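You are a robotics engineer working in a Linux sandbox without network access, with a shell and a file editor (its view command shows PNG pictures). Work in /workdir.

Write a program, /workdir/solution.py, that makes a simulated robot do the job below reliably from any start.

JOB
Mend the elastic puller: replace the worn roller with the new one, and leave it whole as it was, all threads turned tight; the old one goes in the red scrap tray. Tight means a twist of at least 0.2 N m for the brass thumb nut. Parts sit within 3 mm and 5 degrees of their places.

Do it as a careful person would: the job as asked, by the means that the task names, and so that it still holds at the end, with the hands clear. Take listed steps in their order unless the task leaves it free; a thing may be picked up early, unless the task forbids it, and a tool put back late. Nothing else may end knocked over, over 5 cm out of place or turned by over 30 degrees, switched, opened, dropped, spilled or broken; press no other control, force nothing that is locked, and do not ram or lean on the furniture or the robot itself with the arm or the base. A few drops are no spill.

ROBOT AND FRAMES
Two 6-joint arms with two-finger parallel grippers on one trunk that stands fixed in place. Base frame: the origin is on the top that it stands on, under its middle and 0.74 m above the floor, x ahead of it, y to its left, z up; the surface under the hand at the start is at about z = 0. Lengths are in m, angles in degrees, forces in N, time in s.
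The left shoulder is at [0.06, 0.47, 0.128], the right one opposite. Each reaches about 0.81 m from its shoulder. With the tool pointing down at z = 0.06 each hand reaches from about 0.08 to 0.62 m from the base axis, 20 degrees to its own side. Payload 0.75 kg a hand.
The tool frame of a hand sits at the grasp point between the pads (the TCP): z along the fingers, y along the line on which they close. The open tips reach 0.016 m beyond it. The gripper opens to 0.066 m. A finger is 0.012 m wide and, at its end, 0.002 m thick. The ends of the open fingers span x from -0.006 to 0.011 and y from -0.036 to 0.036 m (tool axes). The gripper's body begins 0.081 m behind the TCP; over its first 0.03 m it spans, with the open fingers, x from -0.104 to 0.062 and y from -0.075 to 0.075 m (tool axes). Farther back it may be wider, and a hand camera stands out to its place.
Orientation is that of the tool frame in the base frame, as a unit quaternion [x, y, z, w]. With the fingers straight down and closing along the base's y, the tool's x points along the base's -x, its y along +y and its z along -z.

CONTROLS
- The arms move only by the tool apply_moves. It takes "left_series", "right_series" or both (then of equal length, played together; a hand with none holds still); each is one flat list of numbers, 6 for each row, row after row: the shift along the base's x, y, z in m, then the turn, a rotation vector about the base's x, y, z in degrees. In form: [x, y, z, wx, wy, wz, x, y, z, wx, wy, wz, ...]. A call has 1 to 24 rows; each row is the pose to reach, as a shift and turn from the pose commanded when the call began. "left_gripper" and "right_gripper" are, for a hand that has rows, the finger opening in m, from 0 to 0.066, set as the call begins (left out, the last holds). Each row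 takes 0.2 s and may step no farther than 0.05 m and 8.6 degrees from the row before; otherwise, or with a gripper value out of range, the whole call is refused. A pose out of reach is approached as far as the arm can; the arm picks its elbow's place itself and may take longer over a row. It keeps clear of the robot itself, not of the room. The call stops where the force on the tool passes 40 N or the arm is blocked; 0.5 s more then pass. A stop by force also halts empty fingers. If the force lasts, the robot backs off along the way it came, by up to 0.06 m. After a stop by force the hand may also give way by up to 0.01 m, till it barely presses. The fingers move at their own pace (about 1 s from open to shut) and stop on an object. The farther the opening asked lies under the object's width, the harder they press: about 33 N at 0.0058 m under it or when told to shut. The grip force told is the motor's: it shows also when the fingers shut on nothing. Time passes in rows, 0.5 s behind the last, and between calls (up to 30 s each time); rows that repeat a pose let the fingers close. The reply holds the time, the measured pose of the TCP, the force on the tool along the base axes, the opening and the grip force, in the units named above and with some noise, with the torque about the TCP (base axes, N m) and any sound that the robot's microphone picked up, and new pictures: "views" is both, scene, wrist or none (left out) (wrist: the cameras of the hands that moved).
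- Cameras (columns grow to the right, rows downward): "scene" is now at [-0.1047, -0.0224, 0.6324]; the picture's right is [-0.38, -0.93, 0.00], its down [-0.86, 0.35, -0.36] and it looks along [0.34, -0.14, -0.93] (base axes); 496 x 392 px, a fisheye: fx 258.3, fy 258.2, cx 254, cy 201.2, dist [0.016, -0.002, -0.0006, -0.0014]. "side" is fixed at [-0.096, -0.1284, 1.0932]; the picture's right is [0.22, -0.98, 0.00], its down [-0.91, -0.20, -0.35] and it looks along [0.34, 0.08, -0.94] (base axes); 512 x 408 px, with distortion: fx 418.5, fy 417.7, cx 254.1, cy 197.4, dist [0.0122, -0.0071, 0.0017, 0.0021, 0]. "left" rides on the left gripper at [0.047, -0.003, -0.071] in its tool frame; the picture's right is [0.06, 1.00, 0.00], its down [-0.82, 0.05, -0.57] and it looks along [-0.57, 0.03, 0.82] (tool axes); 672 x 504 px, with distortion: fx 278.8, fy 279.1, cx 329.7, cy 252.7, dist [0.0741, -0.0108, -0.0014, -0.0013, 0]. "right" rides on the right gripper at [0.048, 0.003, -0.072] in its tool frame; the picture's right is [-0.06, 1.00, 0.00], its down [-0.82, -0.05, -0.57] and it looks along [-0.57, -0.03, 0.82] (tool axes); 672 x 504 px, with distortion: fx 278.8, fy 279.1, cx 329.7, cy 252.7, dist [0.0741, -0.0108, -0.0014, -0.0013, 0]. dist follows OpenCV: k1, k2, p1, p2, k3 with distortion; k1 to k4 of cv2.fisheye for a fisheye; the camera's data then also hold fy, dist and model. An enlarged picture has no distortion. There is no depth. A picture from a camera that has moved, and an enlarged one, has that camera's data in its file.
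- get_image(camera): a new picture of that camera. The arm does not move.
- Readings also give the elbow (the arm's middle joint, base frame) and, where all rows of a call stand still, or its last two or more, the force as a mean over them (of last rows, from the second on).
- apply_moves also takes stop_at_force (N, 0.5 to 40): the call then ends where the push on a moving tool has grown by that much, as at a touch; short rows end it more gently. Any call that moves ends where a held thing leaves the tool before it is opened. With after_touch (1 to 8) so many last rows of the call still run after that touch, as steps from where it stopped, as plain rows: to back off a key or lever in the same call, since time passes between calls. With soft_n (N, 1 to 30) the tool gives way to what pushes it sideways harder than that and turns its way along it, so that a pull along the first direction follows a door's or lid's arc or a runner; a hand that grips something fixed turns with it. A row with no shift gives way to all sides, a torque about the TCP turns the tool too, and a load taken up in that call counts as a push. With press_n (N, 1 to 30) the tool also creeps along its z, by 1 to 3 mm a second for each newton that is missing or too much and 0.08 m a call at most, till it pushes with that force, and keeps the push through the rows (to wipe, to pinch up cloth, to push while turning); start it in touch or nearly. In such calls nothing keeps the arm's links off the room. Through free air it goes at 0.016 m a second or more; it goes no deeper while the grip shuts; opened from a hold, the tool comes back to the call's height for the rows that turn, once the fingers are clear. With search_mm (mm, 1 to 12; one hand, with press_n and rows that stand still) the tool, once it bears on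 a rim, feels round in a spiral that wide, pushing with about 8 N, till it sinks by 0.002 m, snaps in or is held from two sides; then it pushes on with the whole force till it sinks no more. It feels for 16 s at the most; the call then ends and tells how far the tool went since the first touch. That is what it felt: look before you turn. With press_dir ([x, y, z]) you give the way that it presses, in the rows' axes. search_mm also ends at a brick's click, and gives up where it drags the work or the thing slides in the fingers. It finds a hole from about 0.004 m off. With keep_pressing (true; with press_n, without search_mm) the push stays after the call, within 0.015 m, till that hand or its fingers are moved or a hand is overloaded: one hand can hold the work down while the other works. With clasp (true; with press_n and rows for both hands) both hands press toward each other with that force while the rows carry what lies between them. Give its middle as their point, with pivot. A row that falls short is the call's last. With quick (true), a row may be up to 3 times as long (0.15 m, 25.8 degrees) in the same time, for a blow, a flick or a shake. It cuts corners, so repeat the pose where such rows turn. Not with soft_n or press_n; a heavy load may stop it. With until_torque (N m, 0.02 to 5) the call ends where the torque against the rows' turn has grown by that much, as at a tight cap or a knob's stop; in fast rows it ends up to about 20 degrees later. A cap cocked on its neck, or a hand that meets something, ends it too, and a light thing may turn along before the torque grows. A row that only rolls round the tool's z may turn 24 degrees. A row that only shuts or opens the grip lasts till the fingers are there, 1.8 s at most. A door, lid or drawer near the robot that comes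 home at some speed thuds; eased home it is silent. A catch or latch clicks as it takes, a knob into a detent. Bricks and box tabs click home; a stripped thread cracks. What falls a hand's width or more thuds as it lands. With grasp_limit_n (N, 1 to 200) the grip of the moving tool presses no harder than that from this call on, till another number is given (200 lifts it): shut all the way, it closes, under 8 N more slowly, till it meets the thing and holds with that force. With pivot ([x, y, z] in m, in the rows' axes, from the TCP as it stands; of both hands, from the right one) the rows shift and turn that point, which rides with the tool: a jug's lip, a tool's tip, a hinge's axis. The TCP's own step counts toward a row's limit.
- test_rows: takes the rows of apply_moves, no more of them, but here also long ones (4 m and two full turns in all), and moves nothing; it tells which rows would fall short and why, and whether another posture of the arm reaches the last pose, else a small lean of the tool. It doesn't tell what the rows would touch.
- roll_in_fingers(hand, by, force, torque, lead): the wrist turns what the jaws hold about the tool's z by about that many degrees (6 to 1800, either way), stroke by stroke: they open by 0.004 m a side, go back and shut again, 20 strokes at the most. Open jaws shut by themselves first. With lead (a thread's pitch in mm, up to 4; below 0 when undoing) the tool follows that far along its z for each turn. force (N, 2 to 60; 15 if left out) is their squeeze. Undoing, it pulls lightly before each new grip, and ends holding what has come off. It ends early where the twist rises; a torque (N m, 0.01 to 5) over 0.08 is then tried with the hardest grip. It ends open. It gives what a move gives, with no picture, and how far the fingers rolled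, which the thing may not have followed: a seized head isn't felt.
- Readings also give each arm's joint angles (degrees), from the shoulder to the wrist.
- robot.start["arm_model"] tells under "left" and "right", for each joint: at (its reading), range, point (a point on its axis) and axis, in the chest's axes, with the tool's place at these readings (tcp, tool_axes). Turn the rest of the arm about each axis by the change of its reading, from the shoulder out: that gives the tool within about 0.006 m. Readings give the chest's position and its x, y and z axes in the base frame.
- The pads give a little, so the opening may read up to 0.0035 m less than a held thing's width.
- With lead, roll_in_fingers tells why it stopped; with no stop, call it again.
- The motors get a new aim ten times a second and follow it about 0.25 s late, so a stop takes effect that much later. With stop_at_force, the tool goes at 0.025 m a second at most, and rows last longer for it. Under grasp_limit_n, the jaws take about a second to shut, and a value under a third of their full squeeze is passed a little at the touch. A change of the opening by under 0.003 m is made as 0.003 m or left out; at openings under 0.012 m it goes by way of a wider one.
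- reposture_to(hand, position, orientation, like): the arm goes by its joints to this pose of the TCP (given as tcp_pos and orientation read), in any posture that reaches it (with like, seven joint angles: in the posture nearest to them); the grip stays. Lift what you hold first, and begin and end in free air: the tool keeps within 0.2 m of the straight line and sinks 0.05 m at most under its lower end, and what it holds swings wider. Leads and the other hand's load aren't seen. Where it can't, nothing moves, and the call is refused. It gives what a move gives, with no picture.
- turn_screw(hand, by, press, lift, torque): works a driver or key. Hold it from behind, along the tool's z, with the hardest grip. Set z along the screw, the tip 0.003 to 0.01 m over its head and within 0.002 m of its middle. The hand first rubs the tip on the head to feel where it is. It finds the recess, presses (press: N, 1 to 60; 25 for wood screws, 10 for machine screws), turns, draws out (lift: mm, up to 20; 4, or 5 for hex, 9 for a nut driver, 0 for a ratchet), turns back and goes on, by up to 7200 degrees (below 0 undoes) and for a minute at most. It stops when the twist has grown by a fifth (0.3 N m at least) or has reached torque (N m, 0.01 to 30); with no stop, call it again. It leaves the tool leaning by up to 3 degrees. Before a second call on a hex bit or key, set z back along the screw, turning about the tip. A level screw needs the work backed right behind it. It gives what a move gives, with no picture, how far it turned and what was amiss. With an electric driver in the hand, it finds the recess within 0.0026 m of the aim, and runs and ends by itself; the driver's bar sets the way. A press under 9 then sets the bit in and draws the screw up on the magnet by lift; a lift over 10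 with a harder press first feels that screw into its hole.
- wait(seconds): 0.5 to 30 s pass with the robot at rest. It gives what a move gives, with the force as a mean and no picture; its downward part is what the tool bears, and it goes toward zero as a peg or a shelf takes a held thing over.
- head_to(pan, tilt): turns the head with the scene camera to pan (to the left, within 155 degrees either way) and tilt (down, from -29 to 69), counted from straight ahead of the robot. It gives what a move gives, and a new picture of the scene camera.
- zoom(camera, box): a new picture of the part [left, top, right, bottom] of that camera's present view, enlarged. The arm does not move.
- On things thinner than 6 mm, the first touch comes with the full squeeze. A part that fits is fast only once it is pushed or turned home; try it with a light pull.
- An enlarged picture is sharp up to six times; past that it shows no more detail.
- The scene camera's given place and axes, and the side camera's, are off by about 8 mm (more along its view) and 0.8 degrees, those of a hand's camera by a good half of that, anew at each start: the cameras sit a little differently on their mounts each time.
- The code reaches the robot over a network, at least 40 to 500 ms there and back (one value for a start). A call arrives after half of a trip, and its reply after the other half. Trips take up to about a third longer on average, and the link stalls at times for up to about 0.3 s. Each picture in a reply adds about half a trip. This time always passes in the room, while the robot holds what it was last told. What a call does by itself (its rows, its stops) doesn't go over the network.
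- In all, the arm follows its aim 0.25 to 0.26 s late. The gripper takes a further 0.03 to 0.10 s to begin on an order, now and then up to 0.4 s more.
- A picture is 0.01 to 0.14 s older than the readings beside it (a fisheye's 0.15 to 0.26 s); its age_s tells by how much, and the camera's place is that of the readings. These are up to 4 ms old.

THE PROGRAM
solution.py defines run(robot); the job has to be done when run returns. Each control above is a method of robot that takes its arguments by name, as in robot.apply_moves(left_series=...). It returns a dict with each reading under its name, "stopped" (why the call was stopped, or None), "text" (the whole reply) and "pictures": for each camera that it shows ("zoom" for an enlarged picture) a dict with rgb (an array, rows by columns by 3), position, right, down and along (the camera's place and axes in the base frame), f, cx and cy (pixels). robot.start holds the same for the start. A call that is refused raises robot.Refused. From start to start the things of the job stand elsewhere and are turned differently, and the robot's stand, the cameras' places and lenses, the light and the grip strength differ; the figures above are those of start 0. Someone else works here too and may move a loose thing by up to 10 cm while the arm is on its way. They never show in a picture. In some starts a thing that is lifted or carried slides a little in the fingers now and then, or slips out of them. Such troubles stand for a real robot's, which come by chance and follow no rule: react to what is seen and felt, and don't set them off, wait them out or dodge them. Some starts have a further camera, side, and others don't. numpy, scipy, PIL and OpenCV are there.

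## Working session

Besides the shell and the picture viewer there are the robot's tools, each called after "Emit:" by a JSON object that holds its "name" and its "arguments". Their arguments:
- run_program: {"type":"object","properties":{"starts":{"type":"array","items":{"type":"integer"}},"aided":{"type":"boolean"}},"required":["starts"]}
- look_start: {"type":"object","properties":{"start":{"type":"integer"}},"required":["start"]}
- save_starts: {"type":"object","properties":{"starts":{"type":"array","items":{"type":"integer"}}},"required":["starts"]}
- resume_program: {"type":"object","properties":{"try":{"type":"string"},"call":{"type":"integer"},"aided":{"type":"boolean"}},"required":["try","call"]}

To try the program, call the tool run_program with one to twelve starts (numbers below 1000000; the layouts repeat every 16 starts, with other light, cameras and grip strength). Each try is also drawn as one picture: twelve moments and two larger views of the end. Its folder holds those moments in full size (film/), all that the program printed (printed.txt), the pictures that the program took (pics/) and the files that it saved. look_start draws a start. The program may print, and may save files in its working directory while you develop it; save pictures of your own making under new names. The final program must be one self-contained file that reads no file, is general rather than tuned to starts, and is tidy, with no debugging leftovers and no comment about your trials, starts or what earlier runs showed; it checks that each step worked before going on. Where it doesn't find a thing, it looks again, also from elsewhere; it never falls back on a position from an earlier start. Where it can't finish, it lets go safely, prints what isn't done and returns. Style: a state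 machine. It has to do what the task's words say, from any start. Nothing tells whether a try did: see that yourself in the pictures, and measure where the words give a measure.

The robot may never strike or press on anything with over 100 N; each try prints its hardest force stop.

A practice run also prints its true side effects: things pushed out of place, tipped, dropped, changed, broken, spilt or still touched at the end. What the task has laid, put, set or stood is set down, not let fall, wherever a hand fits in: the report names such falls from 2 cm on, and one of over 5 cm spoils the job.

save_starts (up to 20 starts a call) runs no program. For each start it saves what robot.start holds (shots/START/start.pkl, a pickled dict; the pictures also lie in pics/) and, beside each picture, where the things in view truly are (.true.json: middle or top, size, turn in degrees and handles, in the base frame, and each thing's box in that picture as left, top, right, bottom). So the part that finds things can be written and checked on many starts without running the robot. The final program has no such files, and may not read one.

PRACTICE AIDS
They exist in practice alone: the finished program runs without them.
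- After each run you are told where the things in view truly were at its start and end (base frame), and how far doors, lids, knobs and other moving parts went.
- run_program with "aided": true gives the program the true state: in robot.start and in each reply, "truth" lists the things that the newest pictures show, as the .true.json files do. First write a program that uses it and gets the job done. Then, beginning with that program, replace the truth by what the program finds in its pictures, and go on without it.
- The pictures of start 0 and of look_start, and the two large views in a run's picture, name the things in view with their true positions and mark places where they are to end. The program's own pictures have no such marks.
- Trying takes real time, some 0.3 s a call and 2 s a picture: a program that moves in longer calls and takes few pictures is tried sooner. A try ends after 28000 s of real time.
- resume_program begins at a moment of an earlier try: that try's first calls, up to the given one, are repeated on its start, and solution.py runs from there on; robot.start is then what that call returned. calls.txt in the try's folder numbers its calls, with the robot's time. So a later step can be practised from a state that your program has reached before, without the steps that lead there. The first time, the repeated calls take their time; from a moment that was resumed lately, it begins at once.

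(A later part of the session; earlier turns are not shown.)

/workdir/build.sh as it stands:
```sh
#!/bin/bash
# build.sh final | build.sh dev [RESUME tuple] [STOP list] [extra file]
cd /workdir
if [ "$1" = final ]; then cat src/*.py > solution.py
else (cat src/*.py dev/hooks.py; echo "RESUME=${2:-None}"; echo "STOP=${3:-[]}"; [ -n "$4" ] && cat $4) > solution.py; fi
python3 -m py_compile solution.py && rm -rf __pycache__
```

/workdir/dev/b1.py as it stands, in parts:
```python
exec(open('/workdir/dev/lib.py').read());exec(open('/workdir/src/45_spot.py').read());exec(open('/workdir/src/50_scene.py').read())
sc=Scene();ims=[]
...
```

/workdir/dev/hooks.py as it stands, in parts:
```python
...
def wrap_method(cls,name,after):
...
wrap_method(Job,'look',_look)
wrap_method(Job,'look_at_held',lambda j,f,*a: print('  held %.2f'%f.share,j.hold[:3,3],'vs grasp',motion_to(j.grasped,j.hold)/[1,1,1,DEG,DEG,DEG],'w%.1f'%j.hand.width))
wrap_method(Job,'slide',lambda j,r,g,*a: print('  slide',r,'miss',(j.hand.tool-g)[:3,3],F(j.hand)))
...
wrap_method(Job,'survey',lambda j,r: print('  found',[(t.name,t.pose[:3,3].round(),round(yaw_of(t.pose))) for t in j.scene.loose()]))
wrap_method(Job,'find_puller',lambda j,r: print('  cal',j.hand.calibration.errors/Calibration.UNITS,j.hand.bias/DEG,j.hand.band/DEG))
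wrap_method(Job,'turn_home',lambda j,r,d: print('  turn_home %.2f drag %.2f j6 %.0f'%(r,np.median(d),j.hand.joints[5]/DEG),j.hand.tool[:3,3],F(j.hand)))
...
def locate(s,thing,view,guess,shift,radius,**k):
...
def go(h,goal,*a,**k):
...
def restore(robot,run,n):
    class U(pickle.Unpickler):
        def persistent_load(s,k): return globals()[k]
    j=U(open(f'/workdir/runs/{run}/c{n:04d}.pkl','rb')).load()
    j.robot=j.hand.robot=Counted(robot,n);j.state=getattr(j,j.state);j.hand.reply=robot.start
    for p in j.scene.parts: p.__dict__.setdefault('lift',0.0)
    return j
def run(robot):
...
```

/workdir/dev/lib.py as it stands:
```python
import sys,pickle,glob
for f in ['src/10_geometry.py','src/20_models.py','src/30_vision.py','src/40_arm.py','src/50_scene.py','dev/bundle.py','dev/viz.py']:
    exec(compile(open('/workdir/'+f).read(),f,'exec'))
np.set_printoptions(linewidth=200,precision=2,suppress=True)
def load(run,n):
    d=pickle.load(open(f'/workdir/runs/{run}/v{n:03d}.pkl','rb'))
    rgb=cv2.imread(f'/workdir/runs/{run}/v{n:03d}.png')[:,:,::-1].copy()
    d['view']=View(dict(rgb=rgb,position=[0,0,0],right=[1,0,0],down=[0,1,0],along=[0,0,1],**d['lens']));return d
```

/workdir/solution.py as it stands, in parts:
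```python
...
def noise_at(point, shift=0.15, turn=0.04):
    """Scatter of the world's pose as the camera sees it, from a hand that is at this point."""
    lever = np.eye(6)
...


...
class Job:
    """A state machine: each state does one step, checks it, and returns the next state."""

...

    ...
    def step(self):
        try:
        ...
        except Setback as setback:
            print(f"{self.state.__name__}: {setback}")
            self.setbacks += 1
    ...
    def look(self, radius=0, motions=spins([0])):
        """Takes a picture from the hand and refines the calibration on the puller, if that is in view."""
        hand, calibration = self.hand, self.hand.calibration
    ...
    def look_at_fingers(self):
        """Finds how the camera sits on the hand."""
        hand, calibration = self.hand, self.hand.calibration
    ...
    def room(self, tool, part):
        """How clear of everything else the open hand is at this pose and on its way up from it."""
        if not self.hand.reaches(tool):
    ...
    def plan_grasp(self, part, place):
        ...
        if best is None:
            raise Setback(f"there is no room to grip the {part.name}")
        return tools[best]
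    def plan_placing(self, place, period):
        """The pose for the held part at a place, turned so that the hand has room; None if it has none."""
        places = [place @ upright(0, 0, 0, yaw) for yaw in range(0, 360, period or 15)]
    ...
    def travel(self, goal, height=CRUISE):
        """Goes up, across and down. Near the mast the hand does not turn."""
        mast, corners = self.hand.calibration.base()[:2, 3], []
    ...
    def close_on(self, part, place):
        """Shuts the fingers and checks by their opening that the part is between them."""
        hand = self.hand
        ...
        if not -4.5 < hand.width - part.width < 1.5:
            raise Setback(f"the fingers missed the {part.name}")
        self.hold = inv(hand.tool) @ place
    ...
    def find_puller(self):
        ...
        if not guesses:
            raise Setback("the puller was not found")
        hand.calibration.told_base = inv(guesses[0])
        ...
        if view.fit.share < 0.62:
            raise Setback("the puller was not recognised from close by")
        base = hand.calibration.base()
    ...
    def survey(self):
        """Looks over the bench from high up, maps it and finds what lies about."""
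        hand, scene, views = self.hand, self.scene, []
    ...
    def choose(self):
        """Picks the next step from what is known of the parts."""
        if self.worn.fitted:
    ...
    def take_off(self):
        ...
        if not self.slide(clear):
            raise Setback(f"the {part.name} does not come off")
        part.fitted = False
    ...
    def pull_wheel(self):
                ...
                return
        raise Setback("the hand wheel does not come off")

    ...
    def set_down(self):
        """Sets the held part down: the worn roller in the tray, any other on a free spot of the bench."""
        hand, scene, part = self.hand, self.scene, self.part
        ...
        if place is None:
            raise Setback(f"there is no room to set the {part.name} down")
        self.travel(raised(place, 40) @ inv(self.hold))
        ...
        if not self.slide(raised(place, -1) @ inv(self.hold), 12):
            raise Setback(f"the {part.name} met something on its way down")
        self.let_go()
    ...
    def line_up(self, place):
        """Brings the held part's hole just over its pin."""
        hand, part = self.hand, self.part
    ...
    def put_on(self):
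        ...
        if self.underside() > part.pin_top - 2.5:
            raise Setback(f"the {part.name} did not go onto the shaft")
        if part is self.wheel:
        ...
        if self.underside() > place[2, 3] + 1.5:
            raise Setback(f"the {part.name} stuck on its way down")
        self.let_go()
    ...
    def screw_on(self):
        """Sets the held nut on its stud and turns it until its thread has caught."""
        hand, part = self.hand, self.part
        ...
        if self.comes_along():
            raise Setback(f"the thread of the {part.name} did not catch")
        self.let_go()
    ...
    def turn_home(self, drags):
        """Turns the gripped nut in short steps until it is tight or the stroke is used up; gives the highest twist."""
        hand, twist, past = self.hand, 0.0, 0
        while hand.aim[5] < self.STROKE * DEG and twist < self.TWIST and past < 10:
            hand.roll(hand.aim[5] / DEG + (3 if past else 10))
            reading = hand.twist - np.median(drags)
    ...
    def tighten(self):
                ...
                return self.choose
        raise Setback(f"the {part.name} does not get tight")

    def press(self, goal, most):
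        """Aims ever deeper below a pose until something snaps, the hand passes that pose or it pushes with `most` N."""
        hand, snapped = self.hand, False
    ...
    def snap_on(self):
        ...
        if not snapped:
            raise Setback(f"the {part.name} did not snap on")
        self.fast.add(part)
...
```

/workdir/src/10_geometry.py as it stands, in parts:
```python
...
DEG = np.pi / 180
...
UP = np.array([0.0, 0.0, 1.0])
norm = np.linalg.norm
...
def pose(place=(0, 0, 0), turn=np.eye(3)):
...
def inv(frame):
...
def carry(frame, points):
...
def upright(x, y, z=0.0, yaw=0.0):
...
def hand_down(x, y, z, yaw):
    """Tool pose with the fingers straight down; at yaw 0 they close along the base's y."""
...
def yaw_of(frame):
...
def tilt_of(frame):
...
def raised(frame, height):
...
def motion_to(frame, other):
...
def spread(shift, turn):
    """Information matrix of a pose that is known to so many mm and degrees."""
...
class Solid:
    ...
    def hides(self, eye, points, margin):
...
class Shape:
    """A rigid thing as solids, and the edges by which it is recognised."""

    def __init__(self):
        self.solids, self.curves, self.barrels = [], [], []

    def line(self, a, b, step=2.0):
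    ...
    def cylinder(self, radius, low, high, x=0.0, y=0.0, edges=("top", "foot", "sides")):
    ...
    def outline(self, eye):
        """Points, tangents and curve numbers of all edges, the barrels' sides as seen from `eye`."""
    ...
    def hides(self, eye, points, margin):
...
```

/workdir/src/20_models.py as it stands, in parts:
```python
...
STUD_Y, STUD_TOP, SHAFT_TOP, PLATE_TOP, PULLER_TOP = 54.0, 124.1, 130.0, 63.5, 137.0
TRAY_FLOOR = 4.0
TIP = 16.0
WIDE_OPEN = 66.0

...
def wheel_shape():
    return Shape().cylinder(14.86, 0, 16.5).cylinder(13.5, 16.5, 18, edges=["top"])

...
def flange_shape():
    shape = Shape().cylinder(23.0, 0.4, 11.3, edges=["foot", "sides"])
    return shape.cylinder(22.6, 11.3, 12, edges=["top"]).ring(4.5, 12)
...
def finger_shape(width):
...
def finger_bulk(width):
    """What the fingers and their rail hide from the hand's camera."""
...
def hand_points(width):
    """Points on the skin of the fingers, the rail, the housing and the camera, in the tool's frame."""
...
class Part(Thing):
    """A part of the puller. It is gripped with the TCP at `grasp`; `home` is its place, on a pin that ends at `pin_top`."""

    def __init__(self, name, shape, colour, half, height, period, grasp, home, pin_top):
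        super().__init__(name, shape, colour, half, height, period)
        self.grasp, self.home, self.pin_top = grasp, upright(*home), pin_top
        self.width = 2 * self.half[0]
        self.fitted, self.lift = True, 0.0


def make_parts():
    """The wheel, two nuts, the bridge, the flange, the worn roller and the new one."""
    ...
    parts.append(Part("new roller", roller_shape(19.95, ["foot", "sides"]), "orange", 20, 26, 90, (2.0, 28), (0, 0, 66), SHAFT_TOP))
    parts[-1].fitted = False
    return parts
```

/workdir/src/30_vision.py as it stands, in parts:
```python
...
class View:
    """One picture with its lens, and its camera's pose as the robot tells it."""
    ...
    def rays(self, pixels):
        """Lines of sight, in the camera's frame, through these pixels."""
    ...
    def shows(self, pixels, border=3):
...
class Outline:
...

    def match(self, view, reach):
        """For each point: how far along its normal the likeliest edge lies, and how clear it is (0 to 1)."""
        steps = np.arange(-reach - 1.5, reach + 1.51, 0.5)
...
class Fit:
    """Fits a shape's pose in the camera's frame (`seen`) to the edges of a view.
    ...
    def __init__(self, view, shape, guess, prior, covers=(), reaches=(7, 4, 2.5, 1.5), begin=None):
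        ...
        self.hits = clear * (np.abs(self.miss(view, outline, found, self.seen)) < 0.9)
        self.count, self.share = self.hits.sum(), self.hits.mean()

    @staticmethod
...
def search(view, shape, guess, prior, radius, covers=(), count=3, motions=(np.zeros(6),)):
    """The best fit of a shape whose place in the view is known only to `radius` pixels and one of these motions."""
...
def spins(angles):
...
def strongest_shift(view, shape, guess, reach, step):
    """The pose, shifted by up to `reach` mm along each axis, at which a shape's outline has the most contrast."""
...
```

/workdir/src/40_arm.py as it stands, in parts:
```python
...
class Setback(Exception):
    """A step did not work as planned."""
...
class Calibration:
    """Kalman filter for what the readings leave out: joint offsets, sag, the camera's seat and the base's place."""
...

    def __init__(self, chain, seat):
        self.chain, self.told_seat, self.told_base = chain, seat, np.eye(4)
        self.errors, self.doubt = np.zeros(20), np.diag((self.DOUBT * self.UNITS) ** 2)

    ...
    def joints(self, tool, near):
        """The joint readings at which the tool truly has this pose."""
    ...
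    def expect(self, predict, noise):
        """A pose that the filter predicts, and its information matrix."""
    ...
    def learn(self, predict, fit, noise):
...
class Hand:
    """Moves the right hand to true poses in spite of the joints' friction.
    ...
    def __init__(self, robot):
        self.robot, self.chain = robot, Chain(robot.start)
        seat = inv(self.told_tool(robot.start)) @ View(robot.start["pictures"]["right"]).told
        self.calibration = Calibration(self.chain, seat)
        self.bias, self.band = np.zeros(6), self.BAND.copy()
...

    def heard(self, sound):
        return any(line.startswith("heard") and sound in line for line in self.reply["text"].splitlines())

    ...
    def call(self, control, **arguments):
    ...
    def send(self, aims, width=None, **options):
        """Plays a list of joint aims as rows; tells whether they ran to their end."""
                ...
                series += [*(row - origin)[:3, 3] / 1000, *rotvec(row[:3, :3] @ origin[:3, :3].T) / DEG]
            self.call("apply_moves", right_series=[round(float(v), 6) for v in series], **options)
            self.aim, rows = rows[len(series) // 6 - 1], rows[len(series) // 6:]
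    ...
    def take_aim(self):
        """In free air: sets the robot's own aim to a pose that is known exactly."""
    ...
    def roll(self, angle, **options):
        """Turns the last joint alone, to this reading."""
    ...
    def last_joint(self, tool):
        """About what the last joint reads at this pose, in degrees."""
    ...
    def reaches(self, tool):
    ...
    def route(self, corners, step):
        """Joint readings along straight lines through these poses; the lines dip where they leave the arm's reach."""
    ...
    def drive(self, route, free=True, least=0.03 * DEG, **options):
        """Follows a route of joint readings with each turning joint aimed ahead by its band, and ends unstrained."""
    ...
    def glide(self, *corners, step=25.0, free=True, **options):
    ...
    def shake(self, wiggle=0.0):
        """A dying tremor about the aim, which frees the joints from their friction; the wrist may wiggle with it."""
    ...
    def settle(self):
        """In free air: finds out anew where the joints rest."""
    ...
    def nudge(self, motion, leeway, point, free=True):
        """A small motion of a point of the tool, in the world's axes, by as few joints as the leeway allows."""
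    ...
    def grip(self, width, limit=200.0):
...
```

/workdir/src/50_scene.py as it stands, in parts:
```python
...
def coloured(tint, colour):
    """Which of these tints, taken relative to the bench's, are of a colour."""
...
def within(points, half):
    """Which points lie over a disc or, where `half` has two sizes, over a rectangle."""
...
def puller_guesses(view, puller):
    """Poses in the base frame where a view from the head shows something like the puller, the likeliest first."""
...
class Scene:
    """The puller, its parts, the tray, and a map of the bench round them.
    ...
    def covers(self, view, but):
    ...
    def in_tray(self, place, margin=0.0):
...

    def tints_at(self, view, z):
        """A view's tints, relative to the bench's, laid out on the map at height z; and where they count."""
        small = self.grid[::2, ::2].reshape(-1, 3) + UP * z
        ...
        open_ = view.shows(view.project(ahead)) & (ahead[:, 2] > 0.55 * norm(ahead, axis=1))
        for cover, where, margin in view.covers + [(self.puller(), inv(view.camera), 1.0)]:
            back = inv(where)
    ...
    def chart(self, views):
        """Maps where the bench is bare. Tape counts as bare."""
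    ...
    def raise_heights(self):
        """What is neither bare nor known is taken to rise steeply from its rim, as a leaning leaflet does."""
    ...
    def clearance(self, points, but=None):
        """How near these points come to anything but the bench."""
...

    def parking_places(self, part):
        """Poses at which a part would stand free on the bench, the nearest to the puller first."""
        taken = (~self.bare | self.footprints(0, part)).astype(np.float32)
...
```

```bash
cd /workdir; cat > src/60_job.py <<'EOF'
# ---------------------------------------------------------------- the job

def noise_at(point, shift=0.15, turn=0.04):
    """Scatter of the world's pose as the camera sees it, from a hand that is at this point."""
    lever = np.eye(6)
    lever[:3, 3:] = np.cross(np.eye(3), point)
    return lever @ np.linalg.inv(spread(shift, turn)) @ lever.T


def at_height(frame, z):
    return raised(frame, z - frame[2, 3])


class Job:
    """A state machine: each state does one step, checks it, and returns the next state."""

    PATIENCE = 20
    CRUISE = 182.0
    STROKE = 150.0
    TWIST = 0.35
    LEFT_REST = np.array([0.30, 0.47, 0.33])
    HEAD_TURNS = [(-20, 62), (5, 55), (-45, 55), (-20, 42)]
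    CALIBRATION_POSES = [(0, 0, 205, 60), (0, -60, 190, 100), (0, 40, 190, 0), (0, 0, 185, -50), (0, 0, 180, 180)]
    STATIONS = [[(150, -190, 0), (220, -80, 0), (320, -130, 0), (410, -220, 0), (330, -330, 90), (200, -260, 90), (260, -90, 90)],
                [(190, -60, 90), (300, -110, 140), (400, -200, 140), (420, -380, 90), (270, -330, 0), (170, -230, -60), (200, -90, -60)]]

    def __init__(self, robot):
        self.robot, self.hand, self.scene = robot, Hand(robot), Scene()
        self.wheel, *self.nuts, self.bridge, self.flange, self.worn, self.new = self.scene.parts
        self.order = [self.new, self.flange, self.bridge, *self.nuts, self.wheel]
        self.part, self.hold, self.grasped = None, None, None
        self.guesses, self.calibrated, self.setbacks = [], False, 0
        self.state = self.park_left_arm

    def run(self):
        while self.state:
            self.step()

    def step(self):
        try:
            self.state = self.state()
        except (Setback, np.linalg.LinAlgError) as setback:
            print(f"{self.state.__name__}: {setback}")
            self.setbacks += 1
            if self.state in (self.give_up, self.withdraw):
                self.state = self.report
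            else:
                self.state = self.recover if self.setbacks <= self.PATIENCE else self.give_up

    # ------------------------------------------------------------ looking

    def look(self, radius=0, motions=spins([0])):
        """Takes a picture from the hand and refines the calibration on the puller, if that is in view."""
        hand, calibration = self.hand, self.hand.calibration
        view = hand.look()
        tool = inv(calibration.seat())
        view.fingers = [(finger_bulk(hand.width), tool, 1.5)]
        view.covers = view.fingers + ([] if self.hold is None else [(self.part.shape, tool @ self.hold, 2.0)])

        def world(errors):
            return inv(calibration.tool(hand.joints, errors) @ calibration.seat(errors))

        noise, puller = noise_at(hand.tool[:3, 3]), self.scene.puller()
        guess, prior = calibration.expect(world, noise)
        if radius:
            view.fit = search(view, puller, guess, prior, radius, view.covers, 4, motions)
        else:
            view.fit = Fit(view, puller, guess, prior, view.covers)
        if view.fit.share > 0.6 and view.fit.count > 80:
            calibration.learn(world, view.fit, noise)
        view.camera = hand.tool @ calibration.seat()
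        return view

    def look_at_fingers(self):
        """Finds how the camera sits on the hand."""
        hand, calibration = self.hand, self.hand.calibration
        view, shape, noise = hand.look(), finger_shape(hand.width), np.linalg.inv(spread(0.1, 0.1))

        def tool(errors):
            return inv(calibration.seat(errors))

        guess, prior = calibration.expect(tool, noise)
        fit = Fit(view, shape, guess, prior, (), (5, 3, 2, 1.5), strongest_shift(view, shape, guess, 18, 1.5))
        if fit.share > 0.85:
            calibration.learn(tool, fit, noise)
        return fit.share > 0.85

    def look_at_held(self):
        """Measures how the part sits in the fingers, where it may have slid or swung about the line between the pads."""
        view, part, seat = self.look(), self.part, self.hand.calibration.seat()
        guess, axes = inv(seat) @ self.grasped, np.kron(np.eye(2), self.grasped[:3, :3])
        fit = search(view, part.shape, guess, spread((1.5, 1.5, 0.5), (0.5, 0.5, 3)), 8, view.fingers)
        slides = [axes.T @ np.r_[0, 0, z, 0, swing * DEG, 0] for z in (-4, 0, 4, 8) for swing in range(-24, 25, 6)]
        slid = search(view, part.shape, guess, axes.T @ spread((8, 0.7, 8), (0.7, 15, 3)) @ axes, 45, view.fingers, 4, slides)
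        if slid.count > 1.1 * fit.count + 4:
            fit, self.grasped = slid, seat @ slid.seen
        if fit.share < 0.5 or not self.hand.holds():
            raise Setback(f"the {part.name} was not seen in the fingers")
        self.hold = seat @ fit.seen
        view.held = fit, slid
        return view

    def sight(self, thing, view, radius):
        """Finds a loose thing anew near the place where it was."""
        seen, fit = self.scene.locate(thing, view, thing.pose, (5, 5, 0.7), radius, spin=45 if thing.period == 90 else 6)
        if fit.share < 0.55:
            thing.pose = None
            raise Setback(f"the {thing.name} is not where it was")
        thing.pose = upright(*seen[:2, 3], thing.pose[2, 3], yaw_of(seen))

    def look_at_pin(self, part):
        """Notes whether a part is on its pin and how high it sits there, from two sides if need be."""
        for yaw in (40, 140):
            self.travel(hand_down(*part.home[:2, 3], 185, yaw))
            lift = self.scene.lift_of(part, self.look(8))
            if lift is not None:
                break
        part.fitted, part.lift = lift is not None, max(lift or 0.0, 0.0)
        part.fast = part.fast and part.fitted and part.lift < 1.5

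    # ------------------------------------------------------------ planning

    def room(self, tool, part):
        """How clear of everything else the open hand is at this pose and on its way up from it."""
        if not self.hand.reaches(tool):
            return -99.0
        points = carry(tool, hand_points(part.opening))
        return self.scene.clearance(np.vstack([points + UP * rise for rise in (0, 8, 20, 40, 70, 110)]), part)

    def roomiest(self, tools, rooms, least):
        """The number of the tool pose with the most room and the least turning; None if it has less than `least`."""
        turns = np.array([abs(self.hand.last_joint(tool) - 30) for tool in tools])
        best = np.argmax(np.minimum(rooms, 12) - 0.02 * turns)
        return best if rooms[best] > least else None

    def plan_grasp(self, part, place):
        """The tool pose for gripping a part at a place. The new roller's grip must also leave room on the puller."""
        yaws = yaw_of(place) + (np.array([-90, 90]) if part is self.bridge else np.arange(-180, 180, 15))
        tools = [hand_down(*place[:2, 3], place[2, 3] + part.grasp[1], yaw) @ pose((-part.grasp[0], 0, 0)) for yaw in yaws]
        rooms = [self.room(tool, part) for tool in tools]
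        if part is self.new:
            later = [max(self.room(part.home @ upright(0, 0, 0, yaw) @ inv(place) @ tool, part) for yaw in range(0, 360, 90))
                     for tool in tools[:6]]
            rooms = np.minimum(rooms, 2 * np.tile(later, 4))
        best = self.roomiest(tools, rooms, 2.5)
        if best is None:
            raise Setback(f"there is no room to grip the {part.name}")
        return tools[best]

    def plan_placing(self, place, period, least):
        """The pose for the held part at a place, turned so that the hand has room; None if it has none."""
        places = [place @ upright(0, 0, 0, yaw) for yaw in range(0, 360, period or 15)]
        tools = [place @ inv(self.hold) for place in places]
        best = self.roomiest(tools, [self.room(tool, self.part) for tool in tools], least)
        return None if best is None else places[best]

    def sits_well(self):
        """Whether the held part can be fitted as it is held. A nut has to lie on the wrist's axis."""
        part, hold = self.part, self.hold
        lean, depth = 180 - tilt_of(hold), hold[2, 3] - part.grasp[1]
        if part in self.nuts:
            return lean < 2.0 and abs(hold[0, 3]) < 1.8 and -3 < depth < 5
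        return lean < 6.0 and abs(hold[0, 3] - part.grasp[0]) < 6 and -2 < depth < 6

    # ------------------------------------------------------------ moving

    def travel(self, goal, height=CRUISE):
        """Goes up, across and down. Near the mast the hand does not turn."""
        mast, corners = self.hand.calibration.base()[:2, 3], []
        for end in (self.hand.tool, goal):
            top = at_height(end, max(height, end[2, 3]))
            out = top[:2, 3] - mast
            corners.append([top, pose((*(mast + out * max(1, 200 / norm(out))), top[2, 3]), top[:3, :3])])
        self.hand.glide(*corners[0], *corners[1][::-1], goal, step=35)

    def rise(self, height=CRUISE - 10):
        self.hand.glide(at_height(self.hand.tool, max(height, self.hand.tool[2, 3])), step=8)

    def slide(self, goal, leg=8.0):
        """Moves along a pin or towards a surface in short legs, wiggling where it is held up; tells whether it arrived."""
        hand, lead = self.hand, 0.0
        begin, end = hand.tool[2, 3], goal[2, 3]
        for z in np.linspace(begin, end, int(np.ceil(abs(end - begin) / leg)) + 1)[1:]:
            for wiggle in (0, 0, 1.5, 3, 6):
                hand.glide(at_height(goal, z + lead), step=4, free=False)
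                if wiggle:
                    hand.shake(wiggle * DEG)
                lag = z - hand.tool[2, 3]
                if abs(lag) < 3:
                    break
                lead = np.clip(lead + 0.6 * lag, -4, 4)
            else:
                return False
        return True

    def close_on(self, part, place):
        """Shuts the fingers and checks by their opening that the part is between them."""
        hand = self.hand
        hand.grip(0)
        if not -4.5 < hand.width - part.width < 1.5:
            raise Setback(f"the fingers missed the {part.name}")
        self.hold = inv(hand.tool) @ place
        self.hold[1, 3] = 0
        self.grasped = self.hold

    def let_go(self):
        self.hold = None
        self.hand.grip(self.part.opening)

    def underside(self):
        return (self.hand.tool @ self.hold)[2, 3]

    def comes_along(self):
        """Pulls lightly at the gripped part and tells whether it is free."""
        hand = self.hand
        aim, tool = hand.aim, hand.tool
        for pull in (7, 10):
            hand.send([aim + hand.calibration.joints(raised(tool, pull), hand.joints) - hand.joints] * 2)
            rise = hand.tool[2, 3] - tool[2, 3]
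            if rise > 2.0:
                return True
            if rise < 1.3:
                break
        hand.send([aim])
        return False

    def pull_wheel(self):
        hand = self.hand
        begin = hand.tool
        for rise in range(6, 40, 3):
            hand.glide(raised(begin, rise), step=5, free=False)
            if hand.tool[2, 3] > begin[2, 3] + 6:
                return
        raise Setback("the hand wheel does not come off")

    def press(self, goal, most):
        """Aims ever deeper below a pose until something snaps, the hand passes that pose or it pushes with `most` N."""
        hand, snapped = self.hand, False
        for depth in range(0, 45, 2):
            whole = hand.drive(hand.route([raised(goal, -depth)], 5), free=False)
            snapped = hand.heard("snap")
            if snapped or not whole or hand.push > most or hand.tool[2, 3] < goal[2, 3] - 2.5:
                break
        hand.glide(hand.tool, free=False)
        return snapped

    def grip_nut(self, angle):
        """Turns the open hand to this angle of its last joint, centres it round the nut on its stud and grips it."""
        hand, part = self.hand, self.part
        place = raised(part.home, part.lift)
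        hand.roll(angle)
        hand.go(hand_down(*place[:2, 3], place[2, 3] + part.grasp[1], yaw_of(hand.tool)), 0.5, 0.8, step=8)
        self.close_on(part, place)

    def unscrew(self):
        hand, part = self.hand, self.part
        for _ in range(16):
            self.grip_nut(self.STROKE)
            hand.roll(-self.STROKE)
            part.lift = min(part.lift + STROKE_LEAD, STUD_TOP - part.home[2, 3])
            if self.comes_along():
                return
            self.let_go()
        raise Setback(f"the {part.name} does not come off")

    def turn_home(self, drags):
        """Turns the gripped nut in short steps until it is tight or the stroke is used up; gives the highest twist.

        `drags` collects the readings of the wrist's friction alone.
        """
        hand, twist, past = self.hand, 0.0, 0
        while hand.aim[5] < self.STROKE * DEG and twist < self.TWIST and past < 10:
            hand.roll(hand.aim[5] / DEG + (3 if past else 10))
            reading = hand.twist - np.median(drags)
            if reading > 0.08 or twist > 0.15:
                twist, past = max(twist, reading), past + 1
            else:
                past = 0
                drags.append(hand.twist)
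        return twist

    def line_up(self, place):
        """Brings the held part's hole just over its pin."""
        hand, part = self.hand, self.part
        for height, leeway in ((10, 1.5), (2.5, 0.35)):
            self.look_at_held()
            if not self.sits_well():
                raise Setback(f"the {part.name} has slid in the fingers")
            over = at_height(place, part.pin_top + height)
            hand.go(over @ inv(self.hold), leeway, 2 * leeway, 0.6, self.hold[:3, 3], step=8, tries=20)

    def dip(self, depth):
        """Lowers the lined-up part to this depth under the top of its pin, with as little sway as can be."""
        sink = self.underside() - self.part.pin_top + depth
        self.hand.nudge(np.r_[0, 0, -sink, 0, 0, 0], [0.15, 0.15, 1, 3 * DEG, 3 * DEG, DEG], self.hold[:3, 3], free=False)

    # ------------------------------------------------------------ states: finding things

    def park_left_arm(self):
        """The left hand is not needed; it waits on its own side."""
        place = np.array(self.hand.reply["left_tcp_pos"])
        if place[1] < 0.35:
            way = self.LEFT_REST - place
            rows = [[*way[:2] * share, way[2] * min(1, 4 * share), 0, 0, 0] for share in np.linspace(0, 1, 25)[1:]]
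            reply = self.hand.call("apply_moves", left_series=np.ravel(rows).tolist())
            if reply["left_tcp_pos"][1] < 0.35:
                raise Setback("the left hand did not get out of the way")
        return self.find_puller

    def find_puller(self):
        """Looks for the puller from the head."""
        for pan, tilt in self.HEAD_TURNS:
            if self.guesses:
                break
            picture = self.hand.call("head_to", pan=pan + 3 * (self.setbacks % 4), tilt=tilt)["pictures"]["scene"]
            self.guesses = puller_guesses(View(picture), self.scene.puller())
        if not self.guesses:
            self.hand.glide(self.hand.calibration.base() @ hand_down(300, -470, 320, 0))
            raise Setback("the puller was not found")
        return self.calibrate

    def calibrate(self):
        """Looks at the puller from several sides, to learn where the hand truly is."""
        hand, scene = self.hand, self.scene
        hand.calibration = Calibration(hand.chain, hand.calibration.told_seat, inv(self.guesses.pop(0)))
        hand.take_aim()
        hand.settle()
        self.travel(hand_down(-30, -20, 290, 0), 310)
        fingers = self.look_at_fingers()
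        view = self.look(70, spins(range(-15, 16, 3)))
        for place in self.CALIBRATION_POSES:
            if view.fit.share < 0.58:
                raise Setback("the puller was not recognised from close by")
            hand.glide(hand_down(*place))
            view = self.look(20)
        if not (self.look_at_fingers() or fingers):
            raise Setback("the fingers were not recognised")
        base = hand.calibration.base()
        scene.robot = Shape().cylinder(55, 0, 700, *base[:2, 3]).cylinder(95, 0, 220, *carry(base, hand.chain.points[1])[:2])
        self.calibrated = True
        return self.survey

    def survey(self):
        """Looks over the bench from high up, maps it and finds what lies about."""
        hand, scene, views = self.hand, self.scene, []
        if self.hold is None:
            hand.grip(WIDE_OPEN)
        wanted = [scene.tray] + [part for part in scene.parts[::-1] if not part.fitted and not self.carries(part)]
        for stations in self.STATIONS:
            for x, y, yaw in stations:
                self.travel(hand.calibration.base() @ hand_down(x, y, 305, yaw), 305)
                views.append(self.look(8))
            missing = scene.find(wanted, views)
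            if not missing:
                return self.choose
        raise Setback(f"the {missing[0].name} was not found")

    def carries(self, part):
        return self.hold is not None and part is self.part

    def choose(self):
        """Picks the next step from what is known of the parts."""
        scene = self.scene
        if scene.tray.pose is None or any(not part.fitted and part.pose is None and not self.carries(part) for part in scene.parts):
            return self.survey
        scrapped = not self.worn.fitted and not self.carries(self.worn) and scene.in_tray(self.worn.pose, 12)
        due = next((part for part in self.order if not part.fast), None) if scrapped else None
        if self.hold is not None:
            return self.put_on if self.part is due and self.sits_well() else self.set_down
        if self.worn.fitted:
            self.part = next(part for part in scene.parts if part.fitted)
            return self.take_off
        if scrapped and due is None:
            return self.inspect
        self.part = due or self.worn
        if not self.part.fitted:
            return self.pick_up
        return self.tighten if due in self.nuts else self.press_wheel if due is self.wheel else self.take_off

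    # ------------------------------------------------------------ states: taking apart

    def take_off(self):
        hand, part = self.hand, self.part
        place = raised(part.home, part.lift)
        grasp = self.plan_grasp(part, place)
        self.travel(at_height(grasp, 175))
        hand.grip(part.opening)
        self.look()
        part.fast = False
        if part in self.nuts:
            self.unscrew()
        else:
            hand.go(grasp, 0.7, 0.8, step=8)
            self.close_on(part, place)
        clear = at_height(hand.tool, part.pin_top + 10 + part.grasp[1])
        if part is self.wheel:
            self.pull_wheel()
        if not self.slide(clear):
            raise Setback(f"the {part.name} does not come off")
        part.fitted = False
        self.rise()
        self.look_at_held()
        return self.choose

    def check_spot(self, place):
        """Looks at the held part and at where it is to go, and gives that place as it is now."""
        scene, view = self.scene, self.look_at_held()
        if self.part is self.worn:
            before = scene.tray.pose
            self.sight(scene.tray, view, 15)
            return pose((scene.tray.pose - before)[:3, 3]) @ place
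        if not scene.is_clear(view, self.part, place):
            raise Setback(f"something lies where the {self.part.name} was to go")
        return place

    def set_down(self):
        """Sets the held part down: the worn roller in the tray, any other on a free spot of the bench."""
        hand, scene, part = self.hand, self.scene, self.part
        spots = scene.tray_places() if part is self.worn else scene.parking_places(part)[:400:5]
        plans = (self.plan_placing(spot, part.period if part is self.bridge else 0, 4.0) for spot in spots)
        place = next((plan for plan in plans if plan is not None), None)
        if place is None:
            scene.tray.pose = None
            raise Setback(f"there is no room to set the {part.name} down")
        self.travel(raised(place, 130) @ inv(self.hold))
        place = self.check_spot(place)
        hand.glide(raised(place, 40) @ inv(self.hold))
        place = self.check_spot(place)
        hand.go(raised(place, 10) @ inv(self.hold), 1.5, 1.0, 1.0, step=10)
        if not self.slide(raised(place, -1) @ inv(self.hold), 12):
            raise Setback(f"the {part.name} met something on its way down")
        self.let_go()
        part.pose = place
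        hand.glide(raised(hand.tool, 42), step=10)
        self.sight(part, self.look(), 15)
        return self.choose

    # ------------------------------------------------------------ states: putting together

    def pick_up(self):
        hand, part = self.hand, self.part
        self.travel(raised(self.plan_grasp(part, part.pose), 50))
        hand.grip(part.opening)
        self.sight(part, self.look(), 25)
        grasp = self.plan_grasp(part, part.pose)
        above = at_height(grasp, part.pose[2, 3] + part.height + TIP + 6)
        hand.glide(at_height(grasp, hand.tool[2, 3]), above, step=10)
        before = part.pose
        self.sight(part, self.look(), 10)
        shift = part.pose @ inv(before) if part is self.bridge else pose((part.pose - before)[:3, 3])
        hand.go(raised(shift @ grasp, 1), 0.7, 0.8, step=6)
        place, part.pose = part.pose, None
        self.close_on(part, place)
        hand.glide(raised(hand.tool, 25), step=8)
        self.look_at_held()
        return self.choose

    def put_on(self):
        hand, part = self.hand, self.part
        if part in self.nuts:
            place = part.home @ upright(0, 0, 0, self.STROKE + hand.last_joint(part.home @ inv(self.hold)))
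        else:
            place = self.plan_placing(part.home, part.period, 1.0)
        if place is None:
            return self.set_down
        self.travel(at_height(place, part.pin_top + 22) @ inv(self.hold))
        self.line_up(place)
        if part in self.nuts:
            return self.screw_on
        self.dip(5)
        if part is self.wheel:
            return self.snap_on
        if not self.slide(raised(place, -1.5) @ inv(self.hold)):
            raise Setback(f"the {part.name} stuck on its way down")
        self.let_go()
        part.fitted = True
        self.rise()
        lift = self.scene.lift_of(part, self.look())
        if lift is None or lift > 1.5:
            raise Setback(f"the {part.name} is not seen in its place")
        part.lift, part.fast = 0.0, True
        return self.choose

    def screw_on(self):
        """Sets the held nut on its stud and turns it until its thread has caught."""
        hand, part = self.hand, self.part
        self.dip(3)
        hand.roll(self.STROKE, until_torque=0.25)
        if self.comes_along():
            raise Setback(f"the thread of the {part.name} did not catch")
        self.let_go()
        part.fitted, part.lift = True, 6.4
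        return self.tighten

    def tighten(self):
        """Runs a nut down its stud stroke by stroke, and turns it tight."""
        hand, part = self.hand, self.part
        if norm(hand.tool[:2, 3] - part.home[:2, 3]) > 4 or hand.tool[2, 3] > 160:
            self.travel(hand_down(*part.home[:2, 3], 175, 60))
            hand.grip(part.opening)
            self.look()
            hand.roll(-self.STROKE)
        drags = []
        for angle in (-7, -4, -1):
            hand.roll(angle - self.STROKE)
            drags.append(abs(hand.twist))
        for _ in range(13):
            self.grip_nut(-self.STROKE)
            twist = 0.0
            if part.lift > 1.5:
                hand.roll(self.STROKE, until_torque=0.25)
                drags.append(hand.twist)
            else:
                twist = self.turn_home(drags)
            part.lift = max(0.0, part.lift - STROKE_LEAD)
            self.let_go()
            if twist > 0.28:
                self.rise()
                lift = self.scene.lift_of(part, self.look())
                if lift is None or lift > 1.5:
                    raise Setback(f"the {part.name} is not seen in its place")
                part.lift, part.fast = 0.0, True
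                return self.choose
        raise Setback(f"the {part.name} does not get tight")

    def snap_on(self):
        """Pushes the held wheel down its shaft until it snaps on."""
        hand, part = self.hand, self.part
        seated = part.home @ upright(0, 0, 0, yaw_of(hand.tool @ self.hold)) @ inv(self.hold)
        if not self.slide(raised(seated, 3)):
            raise Setback(f"the {part.name} did not go onto the shaft")
        snapped = self.press(seated, 30)
        self.let_go()
        part.fitted, part.lift, part.fast = True, 0.0, snapped
        self.rise()
        return self.choose

    def press_wheel(self):
        """Presses a wheel that lies loose on its shaft home with the fingertips, and tries it with a light pull."""
        hand, part = self.hand, self.part
        grasp = self.plan_grasp(part, part.home)
        top = at_height(grasp, PULLER_TOP + TIP) @ pose((part.grasp[0] - 3.7, 0, 0))
        self.travel(at_height(top, 175))
        self.look()
        hand.grip(6)
        hand.go(raised(top, 5), 0.7, 1.0, step=6)
        part.fast = self.press(top, 38)
        self.rise()
        if not part.fast:
            hand.grip(part.opening)
            hand.go(grasp, 0.7, 0.8, step=8)
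            self.close_on(part, part.home)
            if self.comes_along():
                raise Setback(f"the {part.name} did not snap on")
            self.let_go()
            part.fast = True
            self.rise()
        return self.choose

    # ------------------------------------------------------------ states: trouble, and the end

    def free_hand(self):
        """Gets the hand into free air. It keeps a part that comes along, and lets go of anything else."""
        hand, part = self.hand, self.part
        if hand.holds() and self.hold is not None and (self.underside() > part.pin_top + 3 or self.comes_along()):
            part.fitted, part.fast, part.pose = False, False, None
            self.slide(at_height(hand.tool, max(hand.tool[2, 3] + 1, min(hand.tool[2, 3] + 70, self.CRUISE - 10))))
        elif part is not None:
            self.let_go()
        self.rise()
        hand.take_aim()
        hand.settle()

    def recover(self):
        """After a setback: frees the hand and finds out where the part in question is now."""
        if not self.calibrated:
            return self.park_left_arm
        self.free_hand()
        if self.hold is not None:
            self.look_at_held()
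        elif self.part is not None:
            self.look_at_pin(self.part)
            self.part.pose = None
        return self.choose

    def inspect(self):
        """Checks that the parts on top sit in their places and that the worn roller lies in the tray."""
        scene = self.scene
        for self.part in (self.bridge, *self.nuts, self.wheel):
            self.look_at_pin(self.part)
            if not self.part.fast:
                raise Setback(f"the {self.part.name} is not in its place")
        self.part = None
        self.travel(self.plan_look(self.worn.pose))
        view = self.look()
        self.sight(scene.tray, view, 15)
        self.sight(self.worn, view, 15)
        return self.withdraw if scene.in_tray(self.worn.pose, 12) else self.choose

    def plan_look(self, place):
        tools = [hand_down(*place[:2, 3], 130, yaw) for yaw in range(-180, 180, 30)]
        best = self.roomiest(tools, [self.room(tool, self.worn) for tool in tools], 4.0)
        if best is None:
            raise Setback("there is no room to look into the tray")
        return tools[best]

    def give_up(self):
        """Puts down what the hand still holds."""
        if not self.calibrated:
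            return self.report
        self.free_hand()
        if self.hold is not None:
            self.set_down()
        return self.withdraw

    def withdraw(self):
        self.travel(self.hand.calibration.base() @ hand_down(280, -330, 305, 0), 305)
        return self.report

    def report(self):
        undone = [f"the {part.name} is not fast in its place" for part in self.order if not part.fast]
        if self.worn.fitted or self.worn.pose is None or not self.scene.in_tray(self.worn.pose):
            undone.append("the worn roller is not in the scrap tray")
        print("Not done: " + "; ".join(undone) + "." if undone else "The puller is mended.")


def run(robot):
    Job(robot).run()
EOF
python3 - <<'EOF'
def sub(p,*pairs):
    s=open(p).read()
    for a,b in pairs:
        assert s.count(a)==1,(p,a,s.count(a))
        s=s.replace(a,b)
    open(p,'w').write(s)
sub('/workdir/src/10_geometry.py',
('''    """A rigid thing as solids, and the edges by which it is recognised."""

    def __init__(self):
        self.solids, self.curves, self.barrels = [], [], []
''','''    """A rigid thing as solids, and the edges by which it is recognised. Of a `plain` one only the contour is sure to show."""

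    def __init__(self, plain=False):
        self.solids, self.curves, self.barrels, self.plain = [], [], [], plain
'''))
sub('/workdir/src/20_models.py',
("return Shape().cylinder(14.86","return Shape(plain=True).cylinder(14.86"),
("shape = Shape().cylinder(23.0","shape = Shape(plain=True).cylinder(23.0"),
("TRAY_FLOOR = 4.0\n","TRAY_FLOOR = 4.0\nSTROKE_LEAD = 1.04\n"),
('''    """A part of the puller. It is gripped with the TCP at `grasp`; `home` is its place, on a pin that ends at `pin_top`."""
''','''    """A part of the puller. It is gripped with the TCP at `grasp`; `home` is its place, on a pin that ends at `pin_top`.

    It is `fitted` while it is on that pin, `lift` over its place, and `fast` once it is seated or tight there.
    """
'''),
('''        self.width = 2 * self.half[0]
        self.fitted, self.lift = True, 0.0
''','''        self.width = 2 * self.half[0]
        self.opening = self.width + (9 if period == 90 else 12)
        self.fitted, self.lift, self.fast = True, 0.0, True
'''),
("    parts[-1].fitted = False\n","    parts[-1].fitted = parts[-1].fast = False\n"))
sub('/workdir/src/30_vision.py',
('''        self.count, self.share = self.hits.sum(), self.hits.mean()
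''','''        sure = outline.contour(view, shape, self.seen) if shape.plain else np.ones(len(clear), bool)
        self.count, self.share = self.hits.sum(), self.hits[sure].sum() / max(sure.sum(), 12)
'''),
('''    def match(self, view, reach):
''','''    def contour(self, view, shape, seen):
        """Which of the points have the background on one side."""
        back = inv(seen)
        beside = [carry(back, 2000 * view.rays(self.pixels + side * self.normals)) for side in (-2, 2)]
        return ~(shape.hides(back[:3, 3], beside[0], 0) & shape.hides(back[:3, 3], beside[1], 0))

    def match(self, view, reach):
'''))
sub('/workdir/src/40_arm.py',
('''    def __init__(self, chain, seat):
        self.chain, self.told_seat, self.told_base = chain, seat, np.eye(4)
''','''    def __init__(self, chain, seat, base):
        self.chain, self.told_seat, self.told_base = chain, seat, base
'''),
("Calibration(self.chain, seat)","Calibration(self.chain, seat, np.eye(4))"),
('''    def heard(self, sound):
''','''    def holds(self):
        return self.width > 5 and self.reply["right_finger_force"] > 5

    def heard(self, sound):
'''))
sub('/workdir/src/50_scene.py',
('''    def tints_at(self, view, z):
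''','''    def tints_at(self, view, z, covers=None):
'''),
("for cover, where, margin in view.covers + [(self.puller(), inv(view.camera), 1.0)]:","for cover, where, margin in covers or view.covers + [(self.puller(), inv(view.camera), 1.0)]:"),
('''    def parking_places(self, part):
''','''    def find(self, things, views):
        """Maps the bench and finds these things on it; gives those that no view shows."""
        for thing in things:
            thing.pose = None
        self.chart(views)
        for thing in things:
            sightings = [sighting for view in views for sighting in self.sightings(thing, view)]
            if sightings:
                thing.pose = max(sightings, key=lambda sighting: sighting[0])[1]
        self.raise_heights()
        return [thing for thing in things if thing.pose is None]

    def lift_of(self, part, view):
        """How high over its place a view shows a part on its pin; None if it does not show it there."""
        turns = range(-45, 45, 15) if part.period == 90 else [0]
        motions = [np.r_[0, 0, lift, 0, 0, turn * DEG] for lift in np.arange(0, part.pin_top - part.home[2, 3] + 2, 4) for turn in turns]
        prior = spread((0.6, 0.6, 30), (0.7, 0.7, 40 if part.period == 90 else 3))
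        fit = search(view, part.shape, inv(view.camera) @ part.home, prior, 3, self.covers(view, part), 5, motions)
        place = inv(part.home) @ view.camera @ fit.seen
        return place[2, 3] if fit.share > 0.6 and norm(place[:2, 3]) < 2.5 and place[2, 3] > -2 else None

    def is_clear(self, view, part, place):
        """Whether a view shows bare bench round a place; the map takes note of what is not."""
        tint, open_ = self.tints_at(view, 0, [(shape, where, 4.0) for shape, where, _ in self.covers(view, part)])
        spot = open_ & within(carry(inv(place), self.grid), part.half + 16)
        taken = (spot & ~coloured(tint, "bench") & ~coloured(tint, "yellow")).astype(np.uint8)
        taken = cv2.morphologyEx(taken, cv2.MORPH_OPEN, np.ones((3, 3))) > 0
        self.bare &= ~taken
        return not taken.any()

    def tray_places(self):
        shifts = sorted(((x, y) for x in (0, -12, 12, -24, 24) for y in (0, -12, 12)), key=norm)
        return [self.tray.pose @ pose((x, y, TRAY_FLOOR)) for x, y in shifts]

    def parking_places(self, part):
'''))
sub('/workdir/dev/hooks.py',
("wrap_method(Job,'look_at_held',lambda j,f,*a: print('  held %.2f'%f.share,j.hold[:3,3],'vs grasp',motion_to(j.grasped,j.hold)/[1,1,1,DEG,DEG,DEG],'w%.1f'%j.hand.width))",
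"""wrap_method(Job,'look_at_held',lambda j,v,*a: print('  held %.2f'%v.held[0].share,j.hold[:3,3],'vs grasp',motion_to(j.grasped,j.hold)/[1,1,1,DEG,DEG,DEG],'w%.1f'%j.hand.width,'n %d/%d lean %.1f'%(v.held[0].count,v.held[1].count,180-tilt_of(j.hold)),'\\n  * SLID' if v.held[0] is v.held[1] else ''))
wrap_method(Scene,'lift_of',lambda s,r,p,v: print('  lift',p.name,r))"""),
("wrap_method(Job,'find_puller',","wrap_method(Job,'calibrate',"),
("    for p in j.scene.parts: p.__dict__.setdefault('lift',0.0)\n",""))
EOF
./build.sh dev
cat > dev/w2.py <<'EOF'
exec(open('/workdir/dev/lib.py').read())
import re,time
parts=make_parts();byname={p.name:p for p in parts}
# offline check of lift_of and is_clear on saved pictures
for run in ['020_start18','020_start26']:
  state=None
  for l in open(f'/workdir/runs/{run}/log.txt'):
    if l.startswith('==') and 'END' not in l: state=l.split()[2];name=' '.join(l.split()[3:-3]);first=True
    if l.startswith('  look'):
        n=int(l.split()[1])
        if state not in('take_off','put_on','set_down'): continue
        d=load(run,n);v=d['view'];v.camera=d['tool']@d['seat'];tool=inv(d['seat']);p=byname[name]
        sc=Scene();sc.tint=d['tint']
        for q,f,ps in zip(sc.parts,d['fitted'],d['poses']): q.fitted=f;q.pose=ps
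        sc.tray.pose=d['poses'][-1];p=[q for q in sc.parts if q.name==name][0]
        v.covers=[(finger_bulk(d['width']),tool,1.5)]+([] if d['hold'] is None else [(p.shape,tool@d['hold'],2.0)])
        t=time.time()
        if state=='set_down' and d['hold'] is not None and p is not sc.parts[5]:
            pl=d['tool']@d['hold'];print(run,n,name,'clear',sc.is_clear(v,p,upright(*pl[:2,3],0,yaw_of(pl))))
        elif state!='set_down' and d['hold'] is None:
            r=sc.lift_of(p,v);others=[(q.name[:5],sc.lift_of(q,v)) for q in sc.parts if not q.fitted]
            print(run,n,state,name,r and round(r,2),'false:',[o for o in others if o[1] is not None],'%.1fs'%(time.time()-t))
EOF
python3 dev/w2.py
```

```text
020_start18 37 take_off hand wheel 0.33 false: [] 1.0s
020_start18 53 hand wheel clear True
020_start18 62 take_off right thumb nut -0.24 false: [] 1.0s
020_start18 143 right thumb nut clear True
020_start18 152 take_off left thumb nut -0.07 false: [] 1.4s
020_start18 239 left thumb nut clear True
020_start18 248 take_off bridge -0.16 false: [] 1.5s
020_start18 260 bridge clear True
020_start18 273 take_off flange 0.37 false: [] 1.8s
020_start18 285 flange clear True
020_start18 294 take_off worn roller 0.93 false: [('new r', np.float64(0.3443156619808292))] 2.8s
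020_start18 357 put_on new roller 0.34 false: [('worn ', np.float64(0.4945338787350124))] 2.7s
020_start18 386 put_on flange 0.31 false: [] 1.8s
020_start18 417 put_on bridge -0.41 false: [] 1.6s
020_start26 37 take_off hand wheel 0.21 false: [] 0.9s
020_start26 52 hand wheel clear True
020_start26 63 take_off right thumb nut 0.18 false: [] 0.9s
020_start26 145 right thumb nut clear True
020_start26 154 take_off left thumb nut 0.03 false: [] 1.4s
020_start26 247 left thumb nut clear True
020_start26 257 take_off bridge 0.07 false: [] 1.6s
020_start26 269 bridge clear True
020_start26 278 take_off flange 0.95 false: [] 1.6s
020_start26 290 flange clear True
020_start26 299 take_off worn roller 0.71 false: [('new r', np.float64(0.20999757371077976))] 2.5s
020_start26 350 put_on new roller 0.4 false: [('worn ', np.float64(1.5956026419868294))] 2.5s
020_start26 382 put_on flange 0.78 false: [] 1.7s
020_start26 414 put_on bridge -0.13 false: [] 1.4s
```

```bash
cd /workdir; cat > dev/sub.py <<'EOF'
def sub(p,*pairs):
    p='/workdir/'+p
    s=open(p).read()
    for a,b in pairs:
        assert s.count(a)==1,(p,a,s.count(a))
        s=s.replace(a,b)
    open(p,'w').write(s)
EOF
python3 - <<'EOF'
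exec(open('/workdir/dev/sub.py').read())
s=open('/workdir/src/60_job.py').read()
s=s.replace("lift is None or lift > 1.5","lift is None or lift > self.SEATED").replace("part.fitted and part.lift < 1.5","part.fitted and part.lift < self.SEATED").replace("    TWIST = 0.35\n","    TWIST = 0.35\n    SEATED = 2.0\n")
open('/workdir/src/60_job.py','w').write(s)
sub('src/60_job.py',('''        elif self.part is not None:
            self.look_at_pin(self.part)
            self.part.pose = None
''','''        elif self.part is not None:
            if self.part is not self.worn or not self.new.fitted:
                self.look_at_pin(self.part)
            self.part.pose = None
'''))
EOF
./build.sh dev
```

```text
(no output)
```

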